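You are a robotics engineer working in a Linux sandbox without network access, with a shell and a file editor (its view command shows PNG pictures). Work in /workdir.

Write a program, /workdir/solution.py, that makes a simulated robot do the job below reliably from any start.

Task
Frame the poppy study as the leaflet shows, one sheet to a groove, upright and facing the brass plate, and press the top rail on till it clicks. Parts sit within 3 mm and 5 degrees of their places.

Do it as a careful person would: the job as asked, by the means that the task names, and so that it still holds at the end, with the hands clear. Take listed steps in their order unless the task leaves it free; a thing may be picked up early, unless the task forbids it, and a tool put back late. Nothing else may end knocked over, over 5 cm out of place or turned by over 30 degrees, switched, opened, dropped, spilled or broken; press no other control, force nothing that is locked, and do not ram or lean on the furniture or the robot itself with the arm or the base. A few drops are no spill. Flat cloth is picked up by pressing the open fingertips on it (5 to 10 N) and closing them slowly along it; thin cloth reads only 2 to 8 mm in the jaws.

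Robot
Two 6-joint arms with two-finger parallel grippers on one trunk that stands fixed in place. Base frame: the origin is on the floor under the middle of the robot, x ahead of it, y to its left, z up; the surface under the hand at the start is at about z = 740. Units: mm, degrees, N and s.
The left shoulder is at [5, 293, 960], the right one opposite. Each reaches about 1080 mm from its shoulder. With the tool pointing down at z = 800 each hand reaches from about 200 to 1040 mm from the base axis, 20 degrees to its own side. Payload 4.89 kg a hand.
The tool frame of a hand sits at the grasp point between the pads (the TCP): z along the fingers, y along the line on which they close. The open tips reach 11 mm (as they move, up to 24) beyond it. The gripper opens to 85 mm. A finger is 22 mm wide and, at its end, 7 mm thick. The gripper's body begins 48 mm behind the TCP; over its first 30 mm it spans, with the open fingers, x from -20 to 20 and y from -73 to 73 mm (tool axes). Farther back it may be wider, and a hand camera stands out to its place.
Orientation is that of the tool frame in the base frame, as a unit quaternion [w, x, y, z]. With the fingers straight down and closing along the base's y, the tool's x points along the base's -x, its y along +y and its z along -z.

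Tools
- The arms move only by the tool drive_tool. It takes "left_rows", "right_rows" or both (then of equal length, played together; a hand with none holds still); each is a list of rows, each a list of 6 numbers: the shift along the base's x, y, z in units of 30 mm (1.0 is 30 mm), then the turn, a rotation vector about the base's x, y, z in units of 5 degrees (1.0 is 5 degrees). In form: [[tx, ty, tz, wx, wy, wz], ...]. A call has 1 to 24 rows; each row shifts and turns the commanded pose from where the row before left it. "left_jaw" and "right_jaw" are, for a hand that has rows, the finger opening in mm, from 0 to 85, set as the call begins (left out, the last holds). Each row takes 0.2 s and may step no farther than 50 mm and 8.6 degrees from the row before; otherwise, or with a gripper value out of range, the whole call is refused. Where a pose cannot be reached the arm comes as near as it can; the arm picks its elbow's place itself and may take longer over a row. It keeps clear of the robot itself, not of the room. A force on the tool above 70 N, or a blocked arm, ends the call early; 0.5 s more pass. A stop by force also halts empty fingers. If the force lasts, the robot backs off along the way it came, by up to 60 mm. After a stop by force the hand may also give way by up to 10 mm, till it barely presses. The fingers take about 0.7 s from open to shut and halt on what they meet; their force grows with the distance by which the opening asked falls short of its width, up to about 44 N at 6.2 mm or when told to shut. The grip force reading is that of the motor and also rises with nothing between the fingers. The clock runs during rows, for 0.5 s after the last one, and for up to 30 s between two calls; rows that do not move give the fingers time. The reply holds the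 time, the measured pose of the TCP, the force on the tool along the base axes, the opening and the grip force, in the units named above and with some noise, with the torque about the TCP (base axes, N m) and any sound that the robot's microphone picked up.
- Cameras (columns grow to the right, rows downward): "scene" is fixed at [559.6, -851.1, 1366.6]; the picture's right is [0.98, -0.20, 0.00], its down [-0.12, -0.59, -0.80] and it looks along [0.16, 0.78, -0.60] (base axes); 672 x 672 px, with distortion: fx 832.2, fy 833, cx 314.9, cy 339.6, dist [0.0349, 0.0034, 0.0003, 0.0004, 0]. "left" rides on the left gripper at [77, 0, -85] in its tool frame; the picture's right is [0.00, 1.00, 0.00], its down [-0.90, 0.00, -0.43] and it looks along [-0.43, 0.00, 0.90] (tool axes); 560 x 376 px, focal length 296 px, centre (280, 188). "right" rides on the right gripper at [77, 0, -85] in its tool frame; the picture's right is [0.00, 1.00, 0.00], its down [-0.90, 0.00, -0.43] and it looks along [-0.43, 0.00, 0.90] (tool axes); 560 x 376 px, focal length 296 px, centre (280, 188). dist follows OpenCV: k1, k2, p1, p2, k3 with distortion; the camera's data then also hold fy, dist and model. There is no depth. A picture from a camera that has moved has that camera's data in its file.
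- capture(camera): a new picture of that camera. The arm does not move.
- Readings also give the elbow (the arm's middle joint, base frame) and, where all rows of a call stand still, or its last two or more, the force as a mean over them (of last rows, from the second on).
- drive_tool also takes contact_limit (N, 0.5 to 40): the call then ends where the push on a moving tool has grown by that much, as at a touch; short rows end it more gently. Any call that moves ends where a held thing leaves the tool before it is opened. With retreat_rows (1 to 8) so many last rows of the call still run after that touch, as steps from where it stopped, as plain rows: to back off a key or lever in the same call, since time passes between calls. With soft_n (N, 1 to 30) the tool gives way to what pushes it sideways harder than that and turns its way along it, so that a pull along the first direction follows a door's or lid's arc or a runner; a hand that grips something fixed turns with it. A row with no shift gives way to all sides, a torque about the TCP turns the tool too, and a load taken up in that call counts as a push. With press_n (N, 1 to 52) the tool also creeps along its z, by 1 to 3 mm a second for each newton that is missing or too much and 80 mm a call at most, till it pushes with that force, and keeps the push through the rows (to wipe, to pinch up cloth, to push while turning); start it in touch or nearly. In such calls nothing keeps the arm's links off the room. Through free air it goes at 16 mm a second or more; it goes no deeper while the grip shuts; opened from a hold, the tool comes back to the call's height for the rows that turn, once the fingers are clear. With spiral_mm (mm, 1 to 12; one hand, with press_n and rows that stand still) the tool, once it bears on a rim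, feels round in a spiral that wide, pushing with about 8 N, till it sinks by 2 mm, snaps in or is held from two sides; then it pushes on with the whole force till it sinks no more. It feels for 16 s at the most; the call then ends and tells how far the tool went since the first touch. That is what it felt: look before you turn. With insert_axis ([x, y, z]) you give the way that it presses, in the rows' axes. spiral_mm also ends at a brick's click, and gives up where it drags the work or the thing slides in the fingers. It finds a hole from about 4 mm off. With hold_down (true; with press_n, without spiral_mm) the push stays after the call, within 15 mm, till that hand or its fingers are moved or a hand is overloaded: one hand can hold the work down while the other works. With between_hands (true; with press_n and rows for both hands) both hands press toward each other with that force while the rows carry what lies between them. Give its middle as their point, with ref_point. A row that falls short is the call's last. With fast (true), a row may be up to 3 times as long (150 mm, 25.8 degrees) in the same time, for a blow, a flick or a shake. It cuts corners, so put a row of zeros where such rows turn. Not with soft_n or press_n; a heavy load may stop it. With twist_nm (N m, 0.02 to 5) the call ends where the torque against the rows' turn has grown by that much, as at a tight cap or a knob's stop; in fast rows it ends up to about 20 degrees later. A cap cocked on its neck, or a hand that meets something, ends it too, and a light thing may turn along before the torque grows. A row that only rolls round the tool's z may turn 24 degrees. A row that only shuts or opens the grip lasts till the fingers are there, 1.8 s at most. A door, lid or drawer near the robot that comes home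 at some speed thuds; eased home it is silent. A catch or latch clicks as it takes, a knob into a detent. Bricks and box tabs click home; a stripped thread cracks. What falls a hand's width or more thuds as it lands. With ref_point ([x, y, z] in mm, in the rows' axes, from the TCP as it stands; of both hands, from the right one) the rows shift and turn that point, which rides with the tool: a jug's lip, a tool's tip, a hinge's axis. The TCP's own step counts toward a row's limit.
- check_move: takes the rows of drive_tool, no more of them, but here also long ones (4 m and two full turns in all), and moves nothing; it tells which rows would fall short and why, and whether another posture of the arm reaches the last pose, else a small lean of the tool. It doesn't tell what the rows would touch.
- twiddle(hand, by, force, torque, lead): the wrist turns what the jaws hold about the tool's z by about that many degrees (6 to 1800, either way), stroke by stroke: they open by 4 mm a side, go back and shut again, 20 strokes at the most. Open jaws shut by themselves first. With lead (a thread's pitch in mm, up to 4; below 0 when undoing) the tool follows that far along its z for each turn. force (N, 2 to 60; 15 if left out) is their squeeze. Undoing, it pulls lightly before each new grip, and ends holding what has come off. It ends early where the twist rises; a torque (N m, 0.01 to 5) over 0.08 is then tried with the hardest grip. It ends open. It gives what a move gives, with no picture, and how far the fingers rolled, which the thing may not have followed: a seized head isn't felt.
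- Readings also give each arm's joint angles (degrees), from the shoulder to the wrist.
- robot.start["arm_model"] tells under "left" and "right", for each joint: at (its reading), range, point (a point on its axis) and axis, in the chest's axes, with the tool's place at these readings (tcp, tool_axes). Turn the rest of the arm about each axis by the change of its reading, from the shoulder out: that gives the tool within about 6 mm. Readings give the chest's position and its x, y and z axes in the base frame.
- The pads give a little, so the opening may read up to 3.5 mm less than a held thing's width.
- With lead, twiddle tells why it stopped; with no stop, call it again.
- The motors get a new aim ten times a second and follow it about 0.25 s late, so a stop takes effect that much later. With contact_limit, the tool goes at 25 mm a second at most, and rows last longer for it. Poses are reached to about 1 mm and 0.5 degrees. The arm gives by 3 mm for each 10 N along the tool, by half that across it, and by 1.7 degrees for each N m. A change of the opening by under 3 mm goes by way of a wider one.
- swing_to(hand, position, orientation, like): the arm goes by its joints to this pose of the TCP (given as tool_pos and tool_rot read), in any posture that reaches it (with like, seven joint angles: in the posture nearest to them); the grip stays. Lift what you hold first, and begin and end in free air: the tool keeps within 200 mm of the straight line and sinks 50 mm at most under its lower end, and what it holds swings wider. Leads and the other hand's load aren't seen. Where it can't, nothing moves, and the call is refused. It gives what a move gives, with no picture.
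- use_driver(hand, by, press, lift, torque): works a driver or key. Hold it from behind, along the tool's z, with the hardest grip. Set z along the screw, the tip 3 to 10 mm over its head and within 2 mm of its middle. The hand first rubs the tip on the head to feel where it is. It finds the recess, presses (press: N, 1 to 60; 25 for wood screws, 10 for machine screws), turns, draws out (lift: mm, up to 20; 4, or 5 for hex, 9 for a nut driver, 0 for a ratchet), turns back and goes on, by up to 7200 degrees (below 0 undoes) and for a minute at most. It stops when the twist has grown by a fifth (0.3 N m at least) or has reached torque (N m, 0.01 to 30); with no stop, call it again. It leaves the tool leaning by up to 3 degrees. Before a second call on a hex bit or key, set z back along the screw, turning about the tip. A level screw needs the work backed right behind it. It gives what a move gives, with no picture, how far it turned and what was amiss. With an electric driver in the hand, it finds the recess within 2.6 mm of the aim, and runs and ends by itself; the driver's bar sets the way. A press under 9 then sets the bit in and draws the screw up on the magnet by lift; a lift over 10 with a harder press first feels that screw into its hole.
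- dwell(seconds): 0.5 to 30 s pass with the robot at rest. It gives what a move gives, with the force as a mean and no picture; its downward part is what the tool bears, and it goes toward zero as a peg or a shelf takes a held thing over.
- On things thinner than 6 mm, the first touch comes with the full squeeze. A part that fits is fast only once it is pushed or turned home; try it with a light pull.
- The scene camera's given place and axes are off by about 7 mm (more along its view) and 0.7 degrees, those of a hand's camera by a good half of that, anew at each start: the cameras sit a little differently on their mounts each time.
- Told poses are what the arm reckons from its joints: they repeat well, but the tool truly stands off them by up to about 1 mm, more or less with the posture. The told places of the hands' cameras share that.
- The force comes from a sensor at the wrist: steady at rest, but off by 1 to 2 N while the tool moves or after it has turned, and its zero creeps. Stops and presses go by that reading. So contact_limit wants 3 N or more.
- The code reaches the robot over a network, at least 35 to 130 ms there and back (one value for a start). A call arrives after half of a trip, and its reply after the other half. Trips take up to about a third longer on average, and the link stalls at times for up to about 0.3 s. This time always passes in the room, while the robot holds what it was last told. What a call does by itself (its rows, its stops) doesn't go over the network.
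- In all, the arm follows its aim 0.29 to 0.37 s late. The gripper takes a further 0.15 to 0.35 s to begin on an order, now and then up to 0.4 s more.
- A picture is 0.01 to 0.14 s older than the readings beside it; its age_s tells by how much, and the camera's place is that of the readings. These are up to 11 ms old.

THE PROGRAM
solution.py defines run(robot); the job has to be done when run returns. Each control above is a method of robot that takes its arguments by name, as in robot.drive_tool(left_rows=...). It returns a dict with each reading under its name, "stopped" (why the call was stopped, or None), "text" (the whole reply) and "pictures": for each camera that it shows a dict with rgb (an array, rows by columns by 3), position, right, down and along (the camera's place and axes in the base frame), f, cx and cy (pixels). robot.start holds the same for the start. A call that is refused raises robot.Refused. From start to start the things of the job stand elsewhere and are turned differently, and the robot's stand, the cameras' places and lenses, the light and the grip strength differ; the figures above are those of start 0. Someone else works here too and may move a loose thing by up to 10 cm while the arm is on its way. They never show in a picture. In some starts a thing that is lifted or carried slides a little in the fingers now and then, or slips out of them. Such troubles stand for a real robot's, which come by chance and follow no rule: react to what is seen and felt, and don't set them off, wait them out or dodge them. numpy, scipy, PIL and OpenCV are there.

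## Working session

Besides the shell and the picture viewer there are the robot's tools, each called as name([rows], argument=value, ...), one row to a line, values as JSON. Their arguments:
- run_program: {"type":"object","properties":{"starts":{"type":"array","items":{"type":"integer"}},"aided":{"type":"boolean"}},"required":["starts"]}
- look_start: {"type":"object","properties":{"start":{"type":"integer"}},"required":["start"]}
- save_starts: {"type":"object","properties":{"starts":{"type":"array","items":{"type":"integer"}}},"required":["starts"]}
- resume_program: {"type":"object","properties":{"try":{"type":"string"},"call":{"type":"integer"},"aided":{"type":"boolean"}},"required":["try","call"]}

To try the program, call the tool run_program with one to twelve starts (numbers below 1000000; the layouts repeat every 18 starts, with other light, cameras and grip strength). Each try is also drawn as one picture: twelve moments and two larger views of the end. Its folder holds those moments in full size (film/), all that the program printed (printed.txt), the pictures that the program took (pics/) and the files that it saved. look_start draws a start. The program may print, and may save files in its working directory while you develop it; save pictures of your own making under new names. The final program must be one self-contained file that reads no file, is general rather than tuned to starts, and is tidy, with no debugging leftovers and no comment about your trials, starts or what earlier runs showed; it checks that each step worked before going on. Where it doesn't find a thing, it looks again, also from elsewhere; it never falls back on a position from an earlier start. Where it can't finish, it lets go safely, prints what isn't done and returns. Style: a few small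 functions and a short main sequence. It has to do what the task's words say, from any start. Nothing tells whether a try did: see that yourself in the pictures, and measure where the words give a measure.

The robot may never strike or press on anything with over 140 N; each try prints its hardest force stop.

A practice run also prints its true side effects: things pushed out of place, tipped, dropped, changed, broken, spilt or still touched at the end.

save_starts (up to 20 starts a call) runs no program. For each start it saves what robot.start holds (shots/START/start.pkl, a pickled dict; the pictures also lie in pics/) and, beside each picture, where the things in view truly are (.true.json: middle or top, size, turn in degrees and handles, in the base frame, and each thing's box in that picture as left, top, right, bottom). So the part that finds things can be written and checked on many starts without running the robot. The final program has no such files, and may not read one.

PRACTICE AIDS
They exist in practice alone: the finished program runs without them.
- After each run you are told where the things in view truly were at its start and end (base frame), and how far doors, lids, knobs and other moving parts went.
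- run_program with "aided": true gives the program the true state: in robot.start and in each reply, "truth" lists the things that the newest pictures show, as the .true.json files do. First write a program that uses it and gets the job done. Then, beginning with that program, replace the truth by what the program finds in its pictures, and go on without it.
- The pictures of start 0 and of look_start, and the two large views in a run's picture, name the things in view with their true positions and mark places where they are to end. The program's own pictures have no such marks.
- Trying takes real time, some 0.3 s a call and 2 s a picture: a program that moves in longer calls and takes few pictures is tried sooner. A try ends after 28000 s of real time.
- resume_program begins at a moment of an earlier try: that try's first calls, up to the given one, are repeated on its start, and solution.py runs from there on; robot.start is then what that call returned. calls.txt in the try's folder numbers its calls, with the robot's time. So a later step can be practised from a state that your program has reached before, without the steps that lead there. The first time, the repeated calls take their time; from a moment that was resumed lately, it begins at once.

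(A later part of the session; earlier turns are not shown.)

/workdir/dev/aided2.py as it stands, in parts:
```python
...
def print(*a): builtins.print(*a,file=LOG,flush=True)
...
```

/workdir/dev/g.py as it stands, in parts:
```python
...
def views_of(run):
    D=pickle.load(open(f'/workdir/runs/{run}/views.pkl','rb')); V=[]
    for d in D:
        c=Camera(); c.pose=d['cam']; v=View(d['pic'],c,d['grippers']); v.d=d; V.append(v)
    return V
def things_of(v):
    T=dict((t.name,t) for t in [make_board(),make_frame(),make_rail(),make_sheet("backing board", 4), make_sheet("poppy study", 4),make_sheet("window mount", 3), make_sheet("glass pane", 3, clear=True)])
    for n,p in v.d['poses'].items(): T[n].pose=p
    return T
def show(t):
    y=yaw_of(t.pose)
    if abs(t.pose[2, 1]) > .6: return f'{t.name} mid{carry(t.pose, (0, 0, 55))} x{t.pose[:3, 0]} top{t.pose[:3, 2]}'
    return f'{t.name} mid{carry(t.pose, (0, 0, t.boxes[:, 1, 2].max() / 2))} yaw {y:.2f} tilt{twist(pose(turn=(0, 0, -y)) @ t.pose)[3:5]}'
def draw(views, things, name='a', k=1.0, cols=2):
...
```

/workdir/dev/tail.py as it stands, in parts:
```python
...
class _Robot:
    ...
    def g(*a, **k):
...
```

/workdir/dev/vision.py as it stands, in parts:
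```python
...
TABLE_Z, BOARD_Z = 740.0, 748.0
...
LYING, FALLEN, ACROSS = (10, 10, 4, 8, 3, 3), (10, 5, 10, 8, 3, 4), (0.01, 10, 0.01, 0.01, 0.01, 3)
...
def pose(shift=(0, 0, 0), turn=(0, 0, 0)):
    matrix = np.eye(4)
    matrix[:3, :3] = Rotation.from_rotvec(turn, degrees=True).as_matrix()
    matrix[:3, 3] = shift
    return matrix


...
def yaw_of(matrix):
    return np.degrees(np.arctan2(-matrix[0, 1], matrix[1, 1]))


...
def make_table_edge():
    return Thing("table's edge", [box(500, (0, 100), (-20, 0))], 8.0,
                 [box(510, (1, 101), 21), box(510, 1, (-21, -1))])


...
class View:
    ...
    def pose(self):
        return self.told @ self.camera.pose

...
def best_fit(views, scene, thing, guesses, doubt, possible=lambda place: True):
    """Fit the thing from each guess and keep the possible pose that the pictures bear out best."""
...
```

```bash
cd /workdir && cat -n dev/task.py | sed -n 420,900p; cat dev/tail.py; cat dev/g.py; ls dev
```

```text
   420	    """Raise the overhanging top edge on the lower finger, then grip it."""
   421	    hand = bench.hand
   422	    for slope, turn in product(SCOOP_SLOPES, EITHER_WAY):
   423	        tilted = leaning(sheet.pose, slope)
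   424	        on_pad = carry(tilted, (0, -20 * np.sign(sheet.pose[2, 1]), SHEET_HEIGHT))
   425	        under = pose(carry(sheet.pose, (0, 0, SHEET_HEIGHT)) - on_pad) @ tilted @ grip @ turn
   426	        start = pose(35 * sheet.pose[:3, 2]) @ under
   427	        if hand.can_visit(at_height(start, CLEAR_Z), start, under):
   428	            break
   429	    else:
   430	        raise Failure(f"the fallen {sheet.name} is out of reach")
   431	    hand.travel(start, jaw=52)
   432	    if not hand.reach(under) or not hand.reach(tilted @ grip @ turn):
   433	        raise Missed
   434	    sheet.pose = tilted
   435	    hand.grasp(sheet)
   436	
   437	
   438	def turn_over(bench, sheet, lying):
   439	    """Lay the held sheet down again like a page, with the held edge away from the table's edge."""
   440	    hand = bench.hand
   441	    laid = pose(-30 * lying[:3, 2]) @ lying @ about(SHEET_MIDDLE, (180, 0, 0))
   442	    tool = leaning(laid, 40) @ inverse(hand.hold)
   443	    hand.travel(raised(tool, 20))
   444	    hand.reach(raised(tool, -5), force=3)
   445	    hand.release()
   446	    hand.move(hand.pose @ pose((0, 0, -50)), step=4)
   447	    sheet.pose = laid @ about(SHEET_MIDDLE, (0, 180, 0))
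   448	
   449	
   450	def pick_fallen(bench, sheet, seat):
   451	    """Take up a fallen sheet at the table's edge. Only the study has a right way up."""
   452	    find_fallen(bench, sheet)
   453	    edge = find_table_edge(bench, sheet)
   454	    bring_to_edge(bench, sheet, edge)
   455	    facing = sheet.pose[:3, 2] @ edge[:3, 1]
   456	    if abs(facing) < 0.75:
   457	        raise Failure(f"the fallen {sheet.name} lies crosswise")
   458	    if facing > 0:
   459	        sheet.pose = sheet.pose @ about(SHEET_MIDDLE, (0, 180, 0))
   460	    lying = sheet.pose
   461	    scoop(bench, sheet, sheet_grip(bench.frame.pose @ seat))
   462	    if facing > 0 and sheet.name == "poppy study":
   463	        turn_over(bench, sheet, lying)
   464	        pick_fallen(bench, sheet, seat)
   465	
   466	
   467	def lower_sheet(bench, sheet, seat, first):
   468	    """Slide the held sheet down its groove as far as the fingers can go; tell whether it went."""
   469	    hand, frame = bench.hand, bench.frame
   470	    line_up(bench, sheet, seat, POST_TOP + 4)
   471	    if not hand.reach(raised(hand.pose, -16), step=3, force=4):
   472	        return False
   473	    seated = frame.pose @ seat @ inverse(hand.hold)
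   474	    tips_clear = frame.pose[2, 3] + POST_TOP + tip_reach(0) + 1
   475	    hand.reach(at_height(hand.pose, seated[2, 3] if first else tips_clear), force=8)
   476	    if (inverse(frame.pose) @ sheet.pose)[2, 3] > GROOVE_FLOOR + GRIP_DEPTH + 8:
   477	        return False
   478	    return support([bench.look(hand)], frame, bench.scene()) > FAIR
   479	
   480	
   481	def feel_seated(bench, sheet, seat):
   482	    """Tap the sheet's top edge with shut fingers to check that it is right down."""
   483	    hand = bench.hand
   484	    level = (bench.frame.pose @ seat)[2, 3] + SHEET_HEIGHT + tip_reach(0)
   485	    hand.move(at_height(hand.pose, level + GRIP_DEPTH + 15))
   486	    hand.drive([STILL] * 3, jaw=0)
   487	    for force in (4, 10):
   488	        hand.reach(at_height(hand.pose, level - 4), force=force)
   489	        if hand.pose[2, 3] < level + 2.5:
   490	            return
   491	    raise Failure(f"the {sheet.name} sticks out of its groove")
   492	
   493	
   494	def frame_sheet(bench, sheet, groove):
   495	    hand, frame, seat = bench.hand, bench.frame, pose((0, groove, GROOVE_FLOOR))
   496	    for _ in range(TRIES):
   497	        try:
   498	            if not hand.part:
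   499	                if not pick_from_stand(bench, sheet, seat):
   500	                    pick_fallen(bench, sheet, seat)
   501	                hand.move(at_height(hand.pose, CARRY_Z), step=20)
   502	            if lower_sheet(bench, sheet, seat, first=groove == GROOVES[0]):
   503	                break
   504	            find_frame(bench)
   505	        except Missed:
   506	            hand.release()
   507	    else:
   508	        raise Failure(f"the {sheet.name} does not go into its groove")
   509	    hand.release()
   510	    sheet.pose = None
   511	    if not sheet.clear:
   512	        frame.boxes = np.vstack([frame.boxes, sheet.boxes + seat[:3, 3]])
   513	    feel_seated(bench, sheet, seat)
   514	
   515	
   516	# ---------------------------------------------------------------- top rail
   517	
   518	def plan_rail_grip(bench, place, span=60):
   519	    """The deepest, most central grip across the rail that has room, and the opening for it."""
   520	    options = product((62, 54), range(-span, span + 1, 5), np.arange(1.5, 10), (0, 180))
   521	    for opening, along, height, heading in sorted(
   522	            options, key=lambda o: abs(o[1]) / 8 + o[2] - o[0] / 8):
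   523	        tool = place @ downward((along, 0, height + tip_reach(44)), heading)
   524	        solids = [*gripper_boxes(opening), *gripper_boxes(44)[:2], CAMERA_BOX]
   525	        if abs(yaw_of(tool)) < 115 and is_clear(tool, solids, bench.scene(bench.rail)):
   526	            return tool, opening
   527	    return None
   528	
   529	
   530	def make_room(bench):
   531	    """Draw the rail the shortest free way to where the hand has room on both its sides."""
   532	    rail, others = bench.rail, bench.scene(bench.rail)
   533	    body, hand_room = [box(97, 21, (5, RAIL_HEIGHT))], [box(20, 48, (5, 70)), box(40, 85, (70, 160))]
   534	    for shift in sorted(grid(range(-80, 81, 10), range(-80, 81, 10), (0,)), key=np.linalg.norm):
   535	        way = [pose(shift * share) @ rail.pose for share in np.linspace(0.2, 1, 5)]
   536	        if (is_clear(way[-1], hand_room, others) and all(is_clear(p, body, others, 0) for p in way)
   537	                and slide(bench, bench.hand, rail, [(0, 0, RAIL_HEIGHT)], rail.pose[:3, 0], shift)):
   538	            return
   539	    raise Failure("there is no room for the fingers beside the top rail")
   540	
   541	
   542	def pick_rail(bench):
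   543	    hand, rail = bench.hand, bench.rail
   544	    find_frame(bench)
   545	    lies = [pose(turn=(roll, 0, 0)) for roll in (0, -12, 12)]
   546	    find_from_above(bench, rail, (196, 44), RAIL_HEIGHT - 2, 0.23, LYING, lies)
   547	    middle, heading = carry(rail.pose, (0, 0, RAIL_HEIGHT)), (yaw_of(rail.pose) + 90) % 180 - 90
   548	    views = [bench.look(hand, aimed(middle, 270, heading / 2, 30), jaw=62),
   549	             bench.look(hand, downward((*middle[:2], BOARD_Z + PEG_TOP + 35), heading))]
   550	    fit(views, bench.scene(), {bench.board: NEARLY}, 4)
   551	    guesses = [rail.pose @ about((0, 0, RAIL_HEIGHT), (roll, 0, 0)) for roll in (0, -6, 6)]
   552	    if best_fit(views, bench.scene(), rail, guesses, LYING) < GOOD:
   553	        raise Missed
   554	    if not (plan := plan_rail_grip(bench, rail.pose)):
   555	        make_room(bench)
   556	        raise Missed
   557	    tool, opening = plan
   558	    above = tool @ pose((0, 0, -45))
   559	    hand.move(at_height(above, hand.pose[2, 3]), jaw=opening)
   560	    hand.move(above, step=20)
   561	    if best_fit([bench.look(hand)], bench.scene(), rail, [rail.pose], NEARLY) < FAIR or not hand.reach(tool):
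   562	        raise Missed
   563	    hand.grasp(rail)
   564	    hand.move(raised(hand.pose, 170), step=20)
   565	
   566	
   567	def rail_seat(bench):
   568	    """The rail's place on the posts, whichever way round is nearer for the wrist."""
   569	    seat = pose((0, 0, POST_TOP))
   570	    return min(seat, seat @ HALF_TURN,
   571	               key=lambda s: abs(yaw_of(bench.frame.pose @ s @ inverse(bench.hand.hold))))
   572	
   573	
   574	def press_rail(bench):
   575	    """Set the held rail on the pegs and press; tell whether it has clicked."""
   576	    def over_pegs():
   577	        return (inverse(bench.frame.pose) @ bench.rail.pose)[2, 3] - PEG_TOP
   578	
   579	    hand = bench.hand
   580	    line_up(bench, bench.rail, rail_seat(bench), PEG_TOP + 4)
   581	    hand.heard = ""
   582	    hand.reach(raised(hand.pose, -17), step=3, force=6)
   583	    if over_pegs() > -4:
   584	        hand.drive([STILL] * 3, press_n=10, spiral_mm=4)
   585	    for force in (10, 18, 28):
   586	        if "snap" in hand.heard or over_pegs() > -4:
   587	            break
   588	        hand.drive([STILL] * 6, press_n=force)
   589	    return "snap" in hand.heard
   590	
   591	
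   592	def fit_rail(bench):
   593	    hand, rail, frame = bench.hand, bench.rail, bench.frame
   594	    for _ in range(TRIES):
   595	        try:
   596	            if not hand.part:
   597	                pick_rail(bench)
   598	            if press_rail(bench):
   599	                break
   600	            find_frame(bench)
   601	        except Missed:
   602	            hand.release()
   603	    else:
   604	        raise Failure("the top rail does not click on")
   605	    seat = rail_seat(bench)
   606	    hand.release()
   607	    hand.move(at_height(hand.pose, CARRY_Z))
   608	    rail.pose = frame.pose @ seat
   609	    views = [bench.look(bench.watcher), bench.look(hand)]
   610	    fit(views, bench.scene(), {frame: NEARLY, rail: LYING}, 6)
   611	    if misfit(rail.pose, frame.pose @ seat) > 2.5:
   612	        raise Failure("the top rail does not sit flush on the posts")
   613	
   614	
   615	def run(robot):
   616	    bench = Bench(robot)
   617	    left = [part.name for part in (*bench.sheets, bench.rail)]
   618	    try:
   619	        survey(bench)
   620	        for sheet, groove in zip(bench.sheets, GROOVES):
   621	            frame_sheet(bench, sheet, groove)
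   622	            left.remove(sheet.name)
   623	        fit_rail(bench)
   624	        print("The study is framed and the top rail has clicked on.")
   625	    except (Failure, robot.Refused) as problem:
   626	        print(f"Stopped: {problem}. Not fitted: {', '.join(left)}.")
   627	    for last_step in (bench.hand.withdraw, bench.watcher.park):
   628	        try:
   629	            last_step()
   630	        except (Failure, Missed, robot.Refused):
   631	            print("A hand could not be withdrawn.")


# ======== DEBUG TAIL ========
import pickle, builtins, time, traceback
np.set_printoptions(precision=2, suppress=True, linewidth=200)
_LOG = open('log.txt', 'w'); _TR = {}; _V = []; _B = []; _D = [0]
def _log(*a): builtins.print(' ' * _D[0] + ' '.join(str(x) for x in a), file=_LOG, flush=True)
def _show(t):
    if t.pose is None: return t.name + ' None'
    y = yaw_of(t.pose)
    if abs(t.pose[2, 1]) > .6: return f'{t.name} mid{carry(t.pose, (0, 0, 55))} x{t.pose[:3, 0]} top{t.pose[:3, 2]}'
    return f'{t.name} mid{carry(t.pose, (0, 0, t.boxes[:, 1, 2].max() / 2))} yaw {y:.2f} tilt{twist(pose(turn=(0, 0, -y)) @ t.pose)[3:5]}'
def _upd(r):
    for t in r.get('truth') or []:
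        if 'size' in t:
            v = (t['centre'], t['yaw'], t['tilt'], t['foot_top_z'])
            if _TR.get(t['name']) != v: _log('      *', t['name'], v)
            _TR[t['name']] = v
class _Robot:
    def __init__(s, r): s.r = r; s.start = r.start; s.Refused = r.Refused; s.n = 0; _upd(r.start)
    def __getattr__(s, k): return getattr(s.r, k)
    def capture(s, **k):
        r = s.r.capture(**k); s.n += 1; s.pic = r['pictures'][k['camera']]; _upd(r); return r
    def check_move(s, **k):
        r = s.r.check_move(**k); s.n += 1; _log('check', r['text'][:150]); return r
    def drive_tool(s, **k):
        l = s.r.drive_tool(**k); s.n += 1
        for h in ('left', 'right'):
            if h + '_rows' not in k: continue
            T = np.eye(4); T[:3, :3] = Rotation.from_quat(np.roll(l[h + '_tool_rot'], -1)).as_matrix()
            extra = [x for x in l['text'].split('\n') if not x.startswith(('left', 'right', 'chest', 'time', 'stopped'))]
            _log(f'#{s.n}', l['time_s'], h[0], l[h + '_tool_pos'], round(yaw_of(T), 1), 'F', l[h + '_wrist_force'], 'gap', l[h + '_finger_gap'], l[h + '_finger_force'],
                 {a: b for a, b in k.items() if 'rows' not in a} or '', ('STOP ' + l['stopped'].split(':', 1)[-1][:45]) if l['stopped'] else '', extra or '')
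        _upd(l); return l
_look = Bench.look
def _look2(self, hand, tool=None, jaw=None):
    v = _look(self, hand, tool, jaw); v.n = len(_V); _log('view', v.n, hand.side)
    if not _B: _B.append(self)
    _V.append(dict(pic=self.robot.pic, hand=hand.side, grippers=v.grippers, truth=dict(_TR), view=v, cam=hand.camera.pose, poses={t.name: t.pose for t in self.scene()}))
    return v
Bench.look = _look2
def _wrap(name, after=None):
    f = globals()[name]
    def g(*a, **k):
        names = [x.name for x in a if isinstance(x, Thing)]
        if not after: _log('==', name, *names); _D[0] += 1
        try:
            r = f(*a, **k)
        except Exception as e:
            _log('!!', name, repr(e)); raise
        finally:
            if not after: _D[0] -= 1
        if after: after(r, *a, **k)
        elif isinstance(r, (bool, np.bool_)): _log('->', name, r)
        return r
    globals()[name] = g
_Q = [0]
_bf = best_fit
def best_fit(views, scene, thing, guesses, *a, **k):
    _Q[0] += 1; r = _bf(views, scene, thing, guesses, *a, **k); _Q[0] -= 1
    _log('best_fit', [v.n for v in views], len(guesses), f'{r:.2f}', _show(thing)); return r
_cal = calibrate
def calibrate(view, scene, things):
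    _Q[0] += 1; _cal(view, scene, things); _Q[0] -= 1
def _afit(r, views, scene, doubts, *a, **k):
    if _Q[0]: return
    _Q[0] += 1
    for i in doubts:
        _log('fit', [v.n for v in views], *((_show(i), np.array([support([v], i, scene) for v in views])) if isinstance(i, Thing) else ('cam', twist(i.pose))))
    _Q[0] -= 1
    for v in views: _V[v.n].update(cam=v.camera.pose, poses={t.name: t.pose for t in scene})
_wrap('fit', _afit)
_wrap('support', lambda r, v, t, s: _Q[0] or _log('support', [x.n for x in v], t.name, f'{r:.2f}'))
_wrap('misfit', lambda r, p, q: r > 20 or _log('misfit', f'{r:.2f}', twist(inverse(q) @ p)))
_wrap('colour_of', lambda r, v, t, *a: _log('colour', t.name, r))
for _n in TRACE:
    if _n in globals(): _wrap(_n)
# HOOK: topple a sheet on purpose to practise picking it up
_pfs = pick_from_stand; _done = set()
def pick_from_stand(bench, sheet, seat):
    ok = _pfs(bench, sheet, seat); hand = bench.hand
    way = HOOK.get(sheet.name.split()[0])
    if ok and way and sheet.name not in _done:
        _done.add(sheet.name); _log('HOOK topple', sheet.name, way)
        base = sheet.pose @ pose((0, 7 * way, 19.5))
        hand.move(raised(hand.pose, 24), step=8)
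        hand.move(raised(base @ pose(turn=(-8 * way, 0, 0)) @ inverse(hand.hold), 3), step=8)
        hand.part = None
        hand.drive([STILL] * 2 + [[0, 0, 1.2, 0, 0, 0]] * 3 + [STILL] * 3, jaw=60)
        raise Missed
    return ok
_pr = press_rail
def press_rail(bench):
    if HOOK.get('railmiss') and 'rail' not in _done:
        _done.add('rail'); return False
    return _pr(bench)
_lu = line_up
def line_up(bench, part, seat, gate):
    _lu(bench, part, seat, gate)
    if HOOK.get('railoff') and part is bench.rail and 'off' not in _done:
        _done.add('off'); a = time.time() * 1000 % 6.283; d = HOOK['railoff'] * np.array([np.cos(a), np.sin(a), 0]); _log('HOOK off', d)
        bench.hand.move(pose(d) @ bench.hand.pose)
_run = run
def run(robot):
    try: _run(_Robot(robot))
    finally:
        _log('cpu', time.process_time())
        pickle.dump([{k: x for k, x in v.items() if k != 'view'} for v in _V], open('views.pkl', 'wb'))
import sys, pickle, importlib.util
sys.path.insert(0,'/workdir/dev')
import numpy as np, cv2
np.set_printoptions(precision=2, suppress=True, linewidth=200)
exec(open('/workdir/dev/vision.py').read()+open('/workdir/dev/task.py').read())
def views_of(run):
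    D=pickle.load(open(f'/workdir/runs/{run}/views.pkl','rb')); V=[]
    for d in D:
        c=Camera(); c.pose=d['cam']; v=View(d['pic'],c,d['grippers']); v.d=d; V.append(v)
    return V
def things_of(v):
    T=dict((t.name,t) for t in [make_board(),make_frame(),make_rail(),make_sheet("backing board", 4), make_sheet("poppy study", 4),make_sheet("window mount", 3), make_sheet("glass pane", 3, clear=True)])
    for n,p in v.d['poses'].items(): T[n].pose=p
    return T
def show(t):
    y=yaw_of(t.pose)
    if abs(t.pose[2, 1]) > .6: return f'{t.name} mid{carry(t.pose, (0, 0, 55))} x{t.pose[:3, 0]} top{t.pose[:3, 2]}'
    return f'{t.name} mid{carry(t.pose, (0, 0, t.boxes[:, 1, 2].max() / 2))} yaw {y:.2f} tilt{twist(pose(turn=(0, 0, -y)) @ t.pose)[3:5]}'
def draw(views, things, name='a', k=1.0, cols=2):
    ims=[]
    for v in views:
        im=cv2.resize(v.d['pic']['rgb'],None,fx=k,fy=k,interpolation=cv2.INTER_CUBIC).copy()
        for t in things:
            if t.pose is None: continue
            w=carry(t.pose,t.points); s=v.shows(w,[x for x in things if x.pose is not None])
            for p in v.pixels(w[s]): cv2.circle(im,(int(round((p[0]+.5)*k-.5)),int(round((p[1]+.5)*k-.5))),0,(255,0,255),-1)
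        ims.append(im)
    while len(ims)%cols and len(ims)>cols: ims.append(np.zeros_like(ims[0]))
    im=np.vstack([np.hstack(ims[i:i+cols]) for i in range(0,len(ims),cols)])
    cv2.imwrite(f'/workdir/v/{name}.png',im[...,::-1])
aided1.py
aided2.py
ana1.py
col.py
dims.py
g.py
geo1.py
geo2.py
h.py
m3.npy
mk.sh
sheet.py
sol.py
t1.py
t2.py
t3.py
t4.py
t5.py
t6.py
tail.py
task.py
task_v1.py
trace.txt
vision.py
```

```bash
cd /workdir && ls runs | tail -12; ls runs/029_start41; cat dev/trace.txt; grep -n "best_fit\|press_n\|\* \|!!\|STOP\|==" runs/029_start41/log.txt | cut -c1-220 | sed -n 1,120p
```

```text
027_start51
027_start52
027_start53
028_start42
028_start43
028_start44
028_start45
028_start50
028_start52
029_start37
029_start41
029_start42
calls.txt
film
film.png
log.txt
pics
printed.txt
solution.py
views.pkl
survey name_sheets measure line_up pick_from_stand pick_fallen slide scoop turn_over find_table_edge make_room lower_sheet feel_seated frame_sheet pick_rail press_rail fit_rail
1:      * box frame ([704.0, -253.0, 822.0], 165.0, 0, [748.0, 896.0])
2:      * glass pane ([647.0, -3.0, 803.0], -91.0, 0, [748.0, 858.0])
3:      * window mount ([750.0, -415.0, 803.0], -91.0, 4, [748.0, 858.0])
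4:      * poppy study ([637.0, -413.0, 803.0], -91.0, 0, [748.0, 858.0])
5:      * backing board ([757.0, -5.0, 803.0], -91.0, 0, [748.0, 858.0])
6:      * top rail ([607.0, -45.0, 757.0], 88.0, 0, [748.0, 767.0])
7:== survey
10:       * framing board ([687.0, -209.0, 753.0], -91.0, 0, [740.0, 766.0])
13:       * frame leaflet ([983.0, -293.0, 873.0], -87.0, 0, [740.0, 1005.0])
15: best_fit [0, 1] 12 0.89 framing board mid[ 687.83 -207.98  759.55] yaw -91.09 tilt[-0.  0.]
20: best_fit [2, 3] 12 0.96 box frame mid[ 705.28 -252.74  820.18] yaw 165.54 tilt[-0. -0.]
41: == name_sheets
43:  best_fit [4, 5] 9 1.00 sheet mid[647.4   -1.89 802.1 ] yaw -91.65 tilt[-0.16  0.01]
45:  best_fit [4, 5] 9 0.97 sheet mid[ 637.61 -411.95  802.18] yaw -91.25 tilt[-0.11  0.04]
47:  best_fit [4, 5] 9 0.97 sheet mid[757.35  -4.25 802.3 ] yaw -91.59 tilt[-0.16 -0.15]
49:  best_fit [4, 5] 9 0.98 sheet mid[ 751.33 -414.57  802.23] yaw -91.30 tilt[-3.8   0.03]
51:== frame_sheet backing board
52: == pick_from_stand backing board
59:  best_fit [8, 9] 9 0.96 backing board mid[757.39  -4.56 802.74] yaw -91.28 tilt[0.23 0.03]
66:       * backing board ([757.0, -6.0, 827.0], -91.0, 0, [772.0, 882.0])
68:       * backing board ([743.0, -6.0, 825.0], -91.0, 8, [770.0, 880.0])
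70:       * glass pane ([641.0, -3.0, 803.0], -91.0, 7, [748.0, 858.0])
71:       * window mount ([751.0, -415.0, 803.0], -91.0, 4, [748.0, 858.0])
72:       * backing board ([702.0, -4.0, 768.0], -91.0, 90, [766.0, 770.0])
74: == pick_from_stand backing board
81:  best_fit [10, 11] 9 0.34 backing board mid[747.45  -5.07 801.01] yaw -91.13 tilt[10.1   0.53]
83: == pick_fallen backing board
89:  best_fit [12, 13] 42 0.96 backing board mid[702.68  -3.   767.86] x[-0.02 -1.    0.  ] top[-1.    0.02 -0.02]
90:  == find_table_edge backing board
95:   best_fit [14, 15] 24 1.00 table's edge mid[ 497.68 -203.78  740.  ] yaw -89.94 tilt[-0.  0.]
96:  == slide backing board
100:   #47 80.7 r [701.9, -63.2, 791.5] 178.7 F [0.3, 0.2, 0.8] gap 40.1 0.4 {'contact_limit': 3} STOP  the force on the tool changed by as much as  
101:   #48 82.0 r [701.9, -63.0, 791.3] 178.7 F [-0.9, -0.3, 5.0] gap 40.1 0.5 {'press_n': 6}  
102:   #49 87.6 r [703.8, 32.5, 789.2] 178.6 F [1.1, -1.1, 3.0] gap 40.5 0.3 {'press_n': 6}  
103:         * backing board ([705.0, 87.0, 759.0], -92.0, 90, [740.0, 777.0])
104:   #50 92.9 r [706.3, 125.7, 775.2] 178.7 F [-0.6, -1.8, 3.5] gap 40.5 1.0 {'press_n': 6}  
105:         * glass pane ([642.0, -3.0, 803.0], -91.0, 7, [748.0, 858.0])
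106:         * backing board ([711.0, 162.0, 746.0], -93.0, 90, [740.0, 752.0])
109:        * glass pane ([641.0, -3.0, 803.0], -91.0, 7, [748.0, 858.0])
114:  best_fit [16, 17] 42 0.97 backing board mid[710.93 162.04 746.08] x[-0.06 -1.    0.05] top[-1.    0.06  0.  ]
115:  == slide backing board
119:         * backing board ([767.0, 169.0, 742.0], -90.0, 90, [740.0, 744.0])
120:   #59 110.0 r [707.7, 101.9, 771.8] -3.4 F [0.5, 0.1, 0.8] gap 40.1 0.5 {'contact_limit': 3} STOP  the force on the tool changed by as much as  
121:         * glass pane ([641.0, -3.0, 803.0], -91.0, 7, [748.0, 857.0])
122:         * backing board ([781.0, 171.0, 742.0], -91.0, 90, [740.0, 744.0])
123:   #60 111.3 r [707.7, 102.2, 771.7] -3.4 F [-0.9, -0.8, 5.6] gap 40.5 1.1 {'press_n': 6}  
124:   #61 113.5 r [707.9, 126.4, 767.0] -3.4 F [0.1, -0.8, -0.6] gap 40.1 0.0 {'press_n': 6}  
125:         * glass pane ([641.0, -3.0, 803.0], -91.0, 7, [748.0, 858.0])
132:  best_fit [18, 19] 42 0.98 backing board mid[780.4  171.56 744.07] x[-0.02 -1.    0.01] top[-1.    0.02 -0.01]
133:  == slide backing board
153:   #86 130.6 r [820.7, 136.7, 767.6] 88.6 F [-0.1, 0.6, 1.2] gap 40.1 0.0 {'contact_limit': 3} STOP  the force on the tool changed by as much as  
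154:   #87 132.0 r [820.6, 137.2, 767.5] 88.7 F [0.4, -2.5, 6.4] gap 40.5 1.2 {'press_n': 6}  
155:         * backing board ([781.0, 172.0, 742.0], -91.0, 90, [740.0, 744.0])
156:   #88 137.5 r [726.0, 138.5, 767.0] 88.5 F [2.8, -0.1, 6.7] gap 41.2 1.5 {'press_n': 6}  
157:         * backing board ([691.0, 173.0, 742.0], -92.0, 90, [740.0, 744.0])
158:   #89 143.1 r [630.5, 138.8, 767.0] 89.1 F [6.2, 2.2, 6.9] gap 40.5 0.1 {'press_n': 6}  
159:         * box frame ([693.0, -251.0, 822.0], 168.0, 0, [748.0, 896.0])
160:         * glass pane ([617.0, -3.0, 804.0], -89.0, 10, [749.0, 859.0])
161:         * window mount ([748.0, -410.0, 803.0], -89.0, 7, [748.0, 858.0])
162:         * poppy study ([633.0, -413.0, 803.0], -89.0, 0, [748.0, 858.0])
163:         * backing board ([595.0, 173.0, 742.0], -92.0, 90, [740.0, 744.0])
164:         * top rail ([589.0, -46.0, 757.0], 90.0, 0, [748.0, 767.0])
165:         * framing board ([674.0, -207.0, 753.0], -89.0, 0, [740.0, 766.0])
166:   #90 147.4 r [558.7, 137.6, 767.8] 89.5 F [6.6, 0.4, 4.4] gap 40.1 0.0 {'press_n': 6}  
167:         * box frame ([659.0, -244.0, 822.0], 174.0, 0, [748.0, 896.0])
168:         * glass pane ([552.0, -7.0, 807.0], -82.0, 12, [753.0, 862.0])
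169:         * window mount ([733.0, -395.0, 803.0], -82.0, 7, [748.0, 858.0])
170:         * poppy study ([618.0, -412.0, 803.0], -82.0, 0, [748.0, 858.0])
171:         * backing board ([524.0, 172.0, 742.0], -94.0, 90, [740.0, 744.0])
172:         * top rail ([531.0, -53.0, 757.0], 98.0, 0, [748.0, 767.0])
173:         * framing board ([635.0, -202.0, 753.0], -82.0, 0, [740.0, 766.0])
176:        * glass pane ([556.0, -7.0, 803.0], -82.0, 7, [748.0, 858.0])
181:  best_fit [20, 21] 42 0.98 backing board mid[524.17 173.08 741.87] x[-0.06 -1.   -0.01] top[-1.    0.06  0.  ]
183:  == scoop backing board
191:         * backing board ([530.0, 172.0, 762.0], -94.0, 69, [740.0, 783.0])
193:         * backing board ([543.0, 172.0, 771.0], -93.0, 58, [740.0, 801.0])
195:       * backing board ([542.0, 171.0, 998.0], -94.0, 55, [965.0, 1032.0])
196: == lower_sheet backing board
197:  == line_up backing board
199:         * backing board ([700.0, -264.0, 972.0], -14.0, 1, [917.0, 1027.0])
200:   == measure backing board
202:          * backing board ([700.0, -263.0, 972.0], -14.0, 1, [917.0, 1027.0])
203:          * backing board ([700.0, -263.0, 972.0], -14.0, 1, [917.0, 1028.0])
212:         * backing board ([700.0, -264.0, 972.0], -14.0, 1, [916.0, 1027.0])
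214:         * backing board ([633.0, -252.0, 1060.0], 0.0, 7, [996.0, 1124.0])
217:         * backing board ([754.0, -252.0, 1059.0], 0.0, 7, [995.0, 1123.0])
219:   best_fit [24, 25] 14 0.97 box frame mid[ 659.38 -242.59  817.01] yaw 174.50 tilt[-0. -0.]
221:         * backing board ([659.0, -255.0, 972.0], -5.0, 1, [917.0, 1027.0])
222:   == measure backing board
224:          * backing board ([659.0, -255.0, 972.0], -5.0, 1, [916.0, 1027.0])
231:    best_fit [26] 9 0.98 backing board mid[ 657.76 -255.38  971.72] yaw 174.61 tilt[0.03 0.55]
237:         * backing board ([659.0, -256.0, 960.0], -6.0, 1, [905.0, 1016.0])
239:         * backing board ([659.0, -256.0, 945.0], -5.0, 1, [889.0, 1000.0])
240:   == measure backing board
242:          * backing board ([659.0, -256.0, 945.0], -5.0, 1, [889.0, 1001.0])
248:    best_fit [28] 9 0.94 backing board mid[ 658.93 -255.79  944.43] yaw 174.82 tilt[-0.16 -0.19]
254:         * backing board ([658.0, -257.0, 946.0], -6.0, 0, [891.0, 1001.0])
256:        * backing board ([658.0, -257.0, 929.0], -6.0, 0, [874.0, 985.0])
258:        * backing board ([658.0, -257.0, 832.0], -6.0, 0, [777.0, 887.0])
263:       * backing board ([658.0, -257.0, 830.0], -6.0, 0, [775.0, 885.0])
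264: == feel_seated backing board
267:  #129 215.9 r [658.5, -257.2, 909.0] -5.6 F [0.5, -0.2, 1.7] gap 0.0 12.7 {'contact_limit': 4} STOP  the force on the tool changed by as much as  
268:== frame_sheet poppy study
269: == pick_from_stand poppy study
278:  best_fit [31, 32] 9 0.41 poppy study mid[ 629.9  -410.59  801.74] yaw -90.64 tilt[ 8.37 -0.13]
280: == pick_fallen poppy study
286:  best_fit [33, 34] 42 0.87 poppy study mid[ 909.85 -471.55  787.83] x[ 0.02 -1.    0.05] top[-0.93 -0.    0.38]
287:  == find_table_edge poppy study
292:   best_fit [35, 36] 24 0.98 table's edge mid[ 497.15 -202.49  740.  ] yaw -89.90 tilt[-0.  0.]
293:  == slide poppy study
297:   #149 246.4 r [909.1, -411.7, 818.3] 1.3 F [0.1, 0.1, 0.2] gap 40.1 0.0 {'contact_limit': 3} STOP  the force on the tool changed by as much as  
298:         * frame leaflet ([984.0, -293.0, 873.0], -87.0, 0, [740.0, 1005.0])
299:   #150 247.8 r [908.6, -411.5, 814.4] 1.4 F [-3.0, 0.2, 4.9] gap 40.5 0.8 {'press_n': 6}  
300:   #151 253.3 r [906.6, -509.9, 781.6] 1.3 F [-0.3, 1.0, 0.8] gap 40.1 0.0 {'press_n': 6}  
301:         * frame leaflet ([991.0, -295.0, 873.0], -85.0, 0, [740.0, 1005.0])
302:         * holder leaflet ([1191.0, -800.0, 873.0], -90.0, 0, [740.0, 1005.0])
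303:   #152 256.2 r [906.0, -554.7, 765.4] 1.3 F [-0.2, 0.1, 0.0] gap 40.1 0.1 {'press_n': 6}  
304:         * frame leaflet ([993.0, -295.0, 873.0], -85.0, 0, [740.0, 1005.0])
311:  best_fit [37, 38] 42 0.77 poppy study mid[ 679.59 -427.55  765.07] x[ 0.15 -0.99  0.02] top[-0.99 -0.14  0.03]
312:  == slide poppy study
```

View /workdir/start0/pics/000_scene.png

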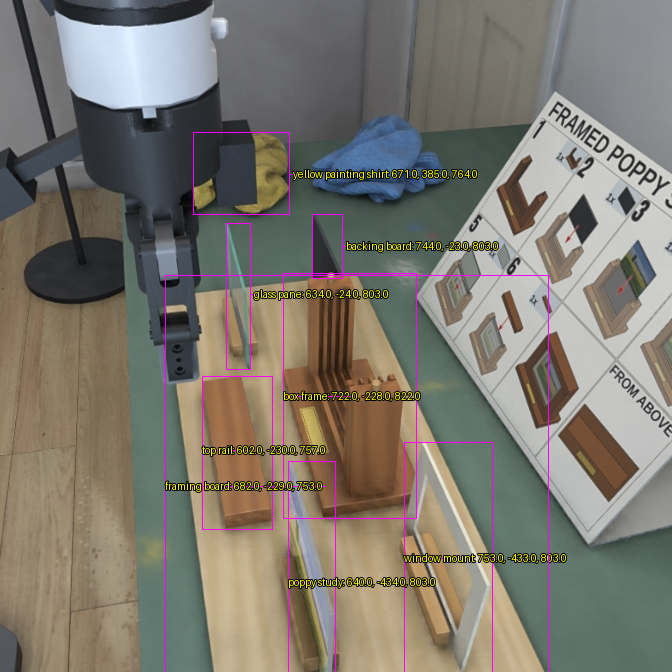

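```bash
cd /workdir && grep -n "best_fit\|press_n\|!!\|STOP\|==\|view" runs/029_start37/log.txt | cut -c1-200 | sed -n 1,200p | grep -n -B3 -A6 "table's edge" | head -80; echo; grep -h "best_fit.* 42 " runs/0*/log.txt | awk '{print $5,$6,$7}' | sort | uniq -c | sort -k2 | head -70
```

```text
30-89:  == find_table_edge backing board
31-91:   view 14 right
32-93:   view 15 right
33:94:   best_fit [14, 15] 24 0.49 table's edge mid[ 432.6  -224.43  740.  ] yaw -88.77 tilt[-0. -0.]
34:95:   !! find_table_edge Failure("the table's edge is not to be seen")
35:96:  !! pick_fallen Failure("the table's edge is not to be seen")
36:97: !! frame_sheet Failure("the table's edge is not to be seen")

      1 0.47 poppy study
      1 0.66 poppy study
      1 0.68 poppy study
      1 0.71 poppy study
      1 0.75 poppy study
      5 0.77 poppy study
      4 0.78 poppy study
      2 0.79 poppy study
      1 0.80 poppy study
      1 0.85 poppy study
      1 0.86 backing board
      1 0.87 poppy study
      1 0.92 backing board
      1 0.93 backing board
      1 0.94 backing board
      1 0.95 backing board
      2 0.96 backing board
      4 0.97 backing board
      6 0.98 backing board
      2 0.99 backing board
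      3 1.00 backing board
```

```bash
cd /workdir && cat > /tmp/a.py <<'E'
exec(open('/workdir/dev/g.py').read())
V=views_of('029_start37')
T=things_of(V[15])
e=make_table_edge(); e.pose=pose((432.6,-224,740),(0,0,-88.77))
draw([V[14],V[15]],[e],k=1.5,cols=1)
E
python3 /tmp/a.py; grep -h "best_fit.* 42 " runs/0*/log.txt | grep -v backing | cut -c1-150; grep -h "best_fit.* 42 " runs/0*/log.txt | wc -l
```

```text
  best_fit [33, 34] 42 0.87 poppy study mid[ 909.85 -471.55  787.83] x[ 0.02 -1.    0.05] top[-0.93 -0.    0.38]
  best_fit [37, 38] 42 0.77 poppy study mid[ 679.59 -427.55  765.07] x[ 0.15 -0.99  0.02] top[-0.99 -0.14  0.03]
  best_fit [39, 40] 42 0.78 poppy study mid[ 679.54 -425.71  762.36] x[ 0.15 -0.99 -0.01] top[-0.98 -0.15  0.09]
  best_fit [41, 42] 42 0.78 poppy study mid[ 679.34 -425.45  761.04] x[ 0.15 -0.99 -0.01] top[-0.99 -0.15  0.07]
  best_fit [43, 44] 42 0.77 poppy study mid[ 679.22 -425.55  761.76] x[ 0.15 -0.99 -0.02] top[-0.98 -0.15  0.09]
  best_fit [45, 46] 42 0.79 poppy study mid[ 679.4  -425.77  762.76] x[ 0.15 -0.99 -0.01] top[-0.98 -0.15  0.09]
  best_fit [47, 48] 42 0.79 poppy study mid[ 679.16 -425.84  762.53] x[ 0.15 -0.99 -0.02] top[-0.99 -0.15  0.09]
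  best_fit [49, 50] 42 0.77 poppy study mid[ 679.26 -425.69  762.01] x[ 0.14 -0.99 -0.02] top[-0.99 -0.14  0.07]
  best_fit [51, 52] 42 0.78 poppy study mid[ 679.18 -425.74  762.43] x[ 0.15 -0.99 -0.01] top[-0.98 -0.15  0.1 ]
  best_fit [53, 54] 42 0.80 poppy study mid[ 679.41 -425.1   760.38] x[ 0.14 -0.99 -0.03] top[-0.99 -0.14  0.08]
  best_fit [55, 56] 42 0.78 poppy study mid[ 679.46 -425.96  762.52] x[ 0.14 -0.99 -0.02] top[-0.98 -0.15  0.1 ]
  best_fit [57, 58] 42 0.77 poppy study mid[ 679.23 -425.68  762.32] x[ 0.15 -0.99 -0.02] top[-0.98 -0.15  0.09]
  best_fit [59, 60] 42 0.77 poppy study mid[ 679.34 -425.57  760.97] x[ 0.15 -0.99 -0.02] top[-0.99 -0.15  0.08]
  best_fit [61, 62] 42 0.71 poppy study mid[ 679.27 -425.02  759.82] x[ 0.15 -0.99 -0.02] top[-0.98 -0.15  0.09]
  best_fit [62, 63] 42 0.66 poppy study mid[ 661.68 -427.3   759.84] x[ 0.13 -0.98 -0.13] top[-0.99 -0.15  0.08]
  best_fit [63, 64] 42 0.47 poppy study mid[ 830.86 -732.53  775.87] x[ 0.81 -0.59  0.  ] top[-0.56 -0.76 -0.33]
  best_fit [64, 65] 42 0.68 poppy study mid[ 952.81 -324.65  750.01] x[ 0.02 -1.    0.02] top[-1.   -0.02  0.04]
  best_fit [65, 66] 42 0.75 poppy study mid[ 586.06 -441.14  780.78] x[ 0.15 -0.98 -0.1 ] top[-0.93 -0.18  0.33]
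  best_fit [67, 68] 42 0.85 poppy study mid[ 975.94 -452.86  771.21] x[-1.   -0.09  0.02] top[-0.09  1.    0.02]
41
```

View /workdir/v/a.png

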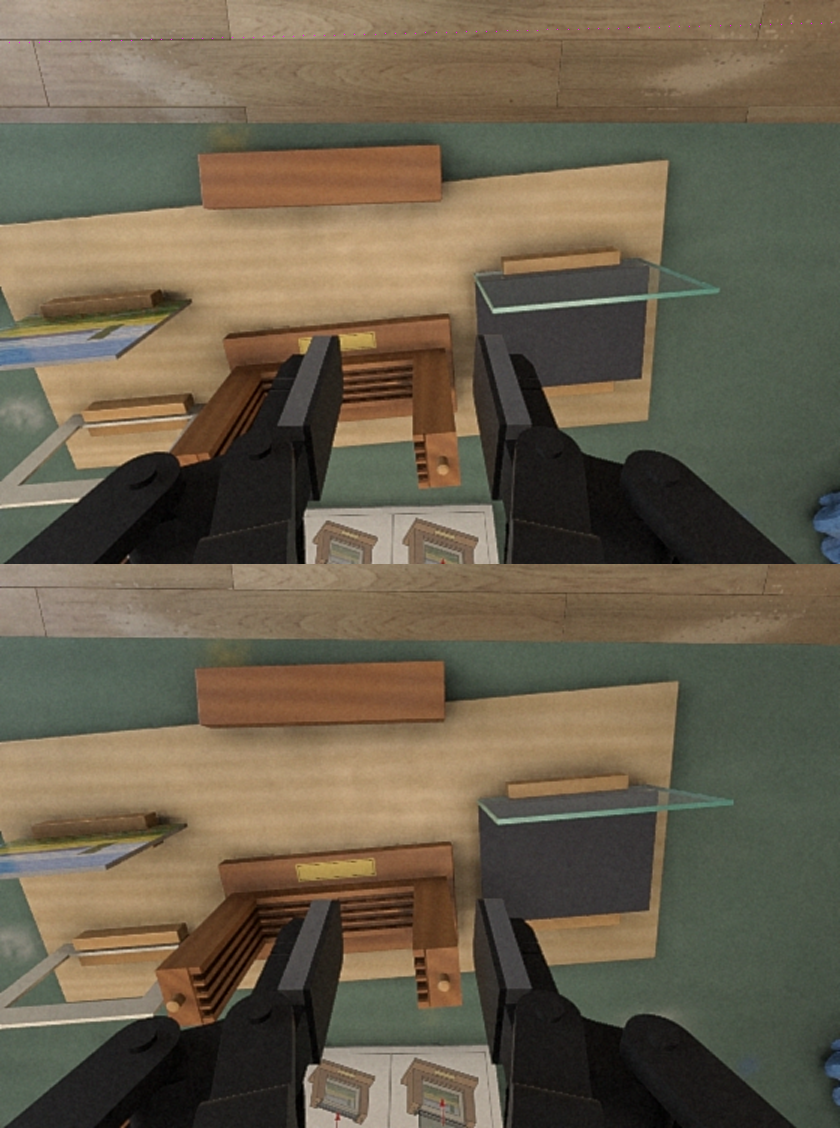

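```bash
cd /workdir && cp dev/task.py dev/task_v2.py && cp dev/vision.py dev/vision_v2.py && cat > /tmp/a.py <<'E'
exec(open('/workdir/dev/g.py').read())
import glob,re,os
for f in sorted(glob.glob('/workdir/runs/0*/log.txt')):
    for m in re.finditer(r"best_fit \[(\d+), (\d+)\] \d+ ([\d.]+) table's edge(.*)", open(f).read()):
        run=f.split('/')[-2]
        V=views_of(run); vs=[V[int(m[1])],V[int(m[2])]]
        T=things_of(vs[1]); sc=[t for t in T.values() if t.pose is not None]
        e=make_table_edge(); y=vs[0].pose[1,3]
        g=[pose((x,y,TABLE_Z),(0,0,yaw)) for x in range(400,600,15) for yaw in (-94,-90,-86)]
        s=best_fit(vs,sc,e,g,ACROSS)
        print(run,m[3],m[4][:40],'->',round(s,2),show(e)[12:60], round(yaw_of(T['framing board'].pose),1), T['framing board'].pose[:2,3])
E
python3 /tmp/a.py
```

```text
012_start36 0.99  mid[ 497.3  -231.32  740.  ] yaw -90.03 -> 0.99  mid[ 497.31 -199.46  740.  ] yaw -90.03 tilt[-0 -89.2 [ 681.41 -228.74]
013_start36 1.00  mid[ 497.49 -231.56  740.  ] yaw -89.91 -> 1.0  mid[497.15 -22.3  740.  ] yaw -89.91 tilt[0. 0. -89.1 [ 682.03 -228.61]
015_start36 1.00  mid[ 497.42 -231.55  740.  ] yaw -89.95 -> 1.0  mid[497.19 -24.12 740.  ] yaw -89.94 tilt[0. 0. -89.1 [ 681.7  -228.74]
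016_start36 1.00  mid[ 497.4  -231.45  740.  ] yaw -89.94 -> 1.0  mid[497.18 -23.79 740.  ] yaw -89.94 tilt[-0. - -89.1 [ 681.87 -228.63]
016_start36 1.00  mid[ 497.59 -231.19  740.  ] yaw -89.96 -> 0.99  mid[ 497.75 -436.91  740.  ] yaw -89.96 tilt[0. -89.0 [ 681.86 -228.04]
018_start36 1.00  mid[ 497.71 -231.35  740.  ] yaw -89.96 -> 0.99  mid[ 497.85 -435.85  740.  ] yaw -89.96 tilt[0. -89.0 [ 681.82 -228.19]
018_start36 1.00  mid[ 497.89 -231.04  740.  ] yaw -90.00 -> 0.99  mid[ 498.04 -625.35  740.  ] yaw -89.95 tilt[0. -89.0 [ 681.99 -227.98]
018_start36 1.00  mid[ 498.17 -231.53  740.  ] yaw -90.02 -> 0.99  mid[ 498.18 -626.33  740.  ] yaw -89.98 tilt[0. -89.0 [ 681.7  -228.31]
018_start36 1.00  mid[ 497.77 -231.21  740.  ] yaw -89.97 -> 0.99  mid[ 497.93 -627.17  740.  ] yaw -89.98 tilt[0. -89.0 [ 681.93 -228.07]
018_start36 1.00  mid[ 497.69 -231.28  740.  ] yaw -89.97 -> 0.99  mid[ 497.96 -627.24  740.  ] yaw -89.95 tilt[0. -89.1 [ 681.91 -228.26]
018_start36 1.00  mid[ 497.6  -231.17  740.  ] yaw -89.93 -> 0.99  mid[ 497.97 -630.24  740.  ] yaw -89.96 tilt[0. -89.1 [ 682.07 -228.21]
018_start36 1.00  mid[ 497.68 -231.17  740.  ] yaw -89.94 -> 0.99  mid[ 498.03 -633.65  740.  ] yaw -89.95 tilt[-0 -89.0 [ 681.97 -228.08]
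018_start41 0.99  mid[ 497.85 -203.11  740.  ] yaw -90.00 -> 0.99  mid[ 497.84 -407.23  740.  ] yaw -89.98 tilt[0. -91.4 [ 687.65 -207.81]
018_start41 1.00  mid[ 498.   -203.24  740.  ] yaw -90.03 -> 1.0  mid[ 497.89 -596.02  740.  ] yaw -89.99 tilt[0. -91.4 [ 688.  -207.9]
018_start41 1.00  mid[ 497.82 -203.42  740.  ] yaw -89.96 -> 1.0  mid[ 498.08 -599.22  740.  ] yaw -89.96 tilt[0. -91.4 [ 687.81 -208.03]
018_start41 1.00  mid[ 498.21 -203.19  740.  ] yaw -90.06 -> 1.0  mid[ 497.91 -600.33  740.  ] yaw -89.99 tilt[0. -91.4 [ 687.83 -207.78]
018_start41 1.00  mid[ 497.93 -203.24  740.  ] yaw -90.00 -> 1.0  mid[ 497.97 -601.03  740.  ] yaw -89.98 tilt[0. -91.4 [ 687.91 -207.88]
018_start41 1.00  mid[ 497.85 -203.38  740.  ] yaw -90.02 -> 1.0  mid[ 497.9  -601.43  740.  ] yaw -89.96 tilt[0. -91.4 [ 687.9  -207.95]
018_start41 1.00  mid[ 497.67 -203.36  740.  ] yaw -89.99 -> 0.99  mid[ 497.82 -605.73  740.  ] yaw -89.97 tilt[0. -91.4 [ 687.9  -208.03]
019_start36 0.99  mid[ 497.72 -231.2   740.  ] yaw -90.00 -> 0.99  mid[ 497.72 -435.63  740.  ] yaw -90.00 tilt[-0 -89.1 [ 681.99 -228.27]
019_start41 0.99  mid[ 497.44 -204.36  740.  ] yaw -89.95 -> 0.99  mid[ 497.62 -407.16  740.  ] yaw -89.94 tilt[0. -91.3 [ 687.39 -208.1 ]
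024_start36 1.00  mid[ 497.94 -231.04  740.  ] yaw -90.05 -> 0.99  mid[ 497.77 -436.28  740.  ] yaw -90.04 tilt[-0 -89.2 [ 682.31 -228.35]
024_start36 1.00  mid[ 498.42 -228.67  740.  ] yaw -90.07 -> 1.0  mid[ 497.94 -700.17  740.  ] yaw -90.02 tilt[-0 -89.2 [ 682.31 -228.35]
024_start41 1.00  mid[ 497.88 -203.46  740.  ] yaw -89.99 -> 0.99  mid[ 497.92 -408.87  740.  ] yaw -89.98 tilt[0. -91.4 [ 687.87 -208.11]
025_start38 1.00  mid[ 546.56 -306.8   740.  ] yaw -89.93 -> 1.0  mid[ 546.32 -103.    740.  ] yaw -89.93 tilt[-0 -91.0 [ 726.54 -309.8 ]
026_start37 0.92  mid[ 436.69 -224.16  740.  ] yaw -89.80 -> 1.0  mid[497.26   1.31 740.  ] yaw -89.99 tilt[0. 0. -84.7 [ 684.32 -201.6 ]
026_start38 1.00  mid[ 546.61 -306.72  740.  ] yaw -89.95 -> 1.0  mid[ 546.45 -104.88  740.  ] yaw -89.96 tilt[-0 -90.9 [ 726.47 -309.6 ]
026_start38 1.00  mid[ 546.32 -305.97  740.  ] yaw -89.97 -> 1.0  mid[ 546.41 -514.37  740.  ] yaw -89.98 tilt[-0 -90.9 [ 726.25 -308.81]
026_start41 0.98  mid[ 497.69 -203.88  740.  ] yaw -89.97 -> 0.99  mid[497.53  -0.67 740.  ] yaw -89.95 tilt[0. 0. -91.3 [ 687.47 -208.14]
026_start41 1.00  mid[ 497.5  -203.37  740.  ] yaw -89.95 -> 0.99  mid[ 497.7  -410.67  740.  ] yaw -89.94 tilt[0. -91.3 [ 687.1  -207.73]
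029_start37 0.49  mid[ 432.6  -224.43  740.  ] yaw -88.77 -> 1.0  mid[ 497.32 -128.11  740.  ] yaw -90.08 tilt[-0 -84.7 [ 684.29 -201.84]
029_start41 1.00  mid[ 497.68 -203.78  740.  ] yaw -89.94 -> 1.0  mid[497.45  -1.34 740.  ] yaw -89.94 tilt[0. 0. -91.3 [ 687.33 -208.11]
029_start41 0.98  mid[ 497.15 -202.49  740.  ] yaw -89.90 -> 0.98  mid[ 497.6  -467.86  740.  ] yaw -89.91 tilt[0. -91.9 [ 682.89 -208.19]
029_start42 1.00  mid[ 497.52 -240.02  740.  ] yaw -90.00 -> 1.0  mid[497.5  -85.68 740.  ] yaw -90.00 tilt[0. 0. -88.2 [ 681.17 -235.42]
```

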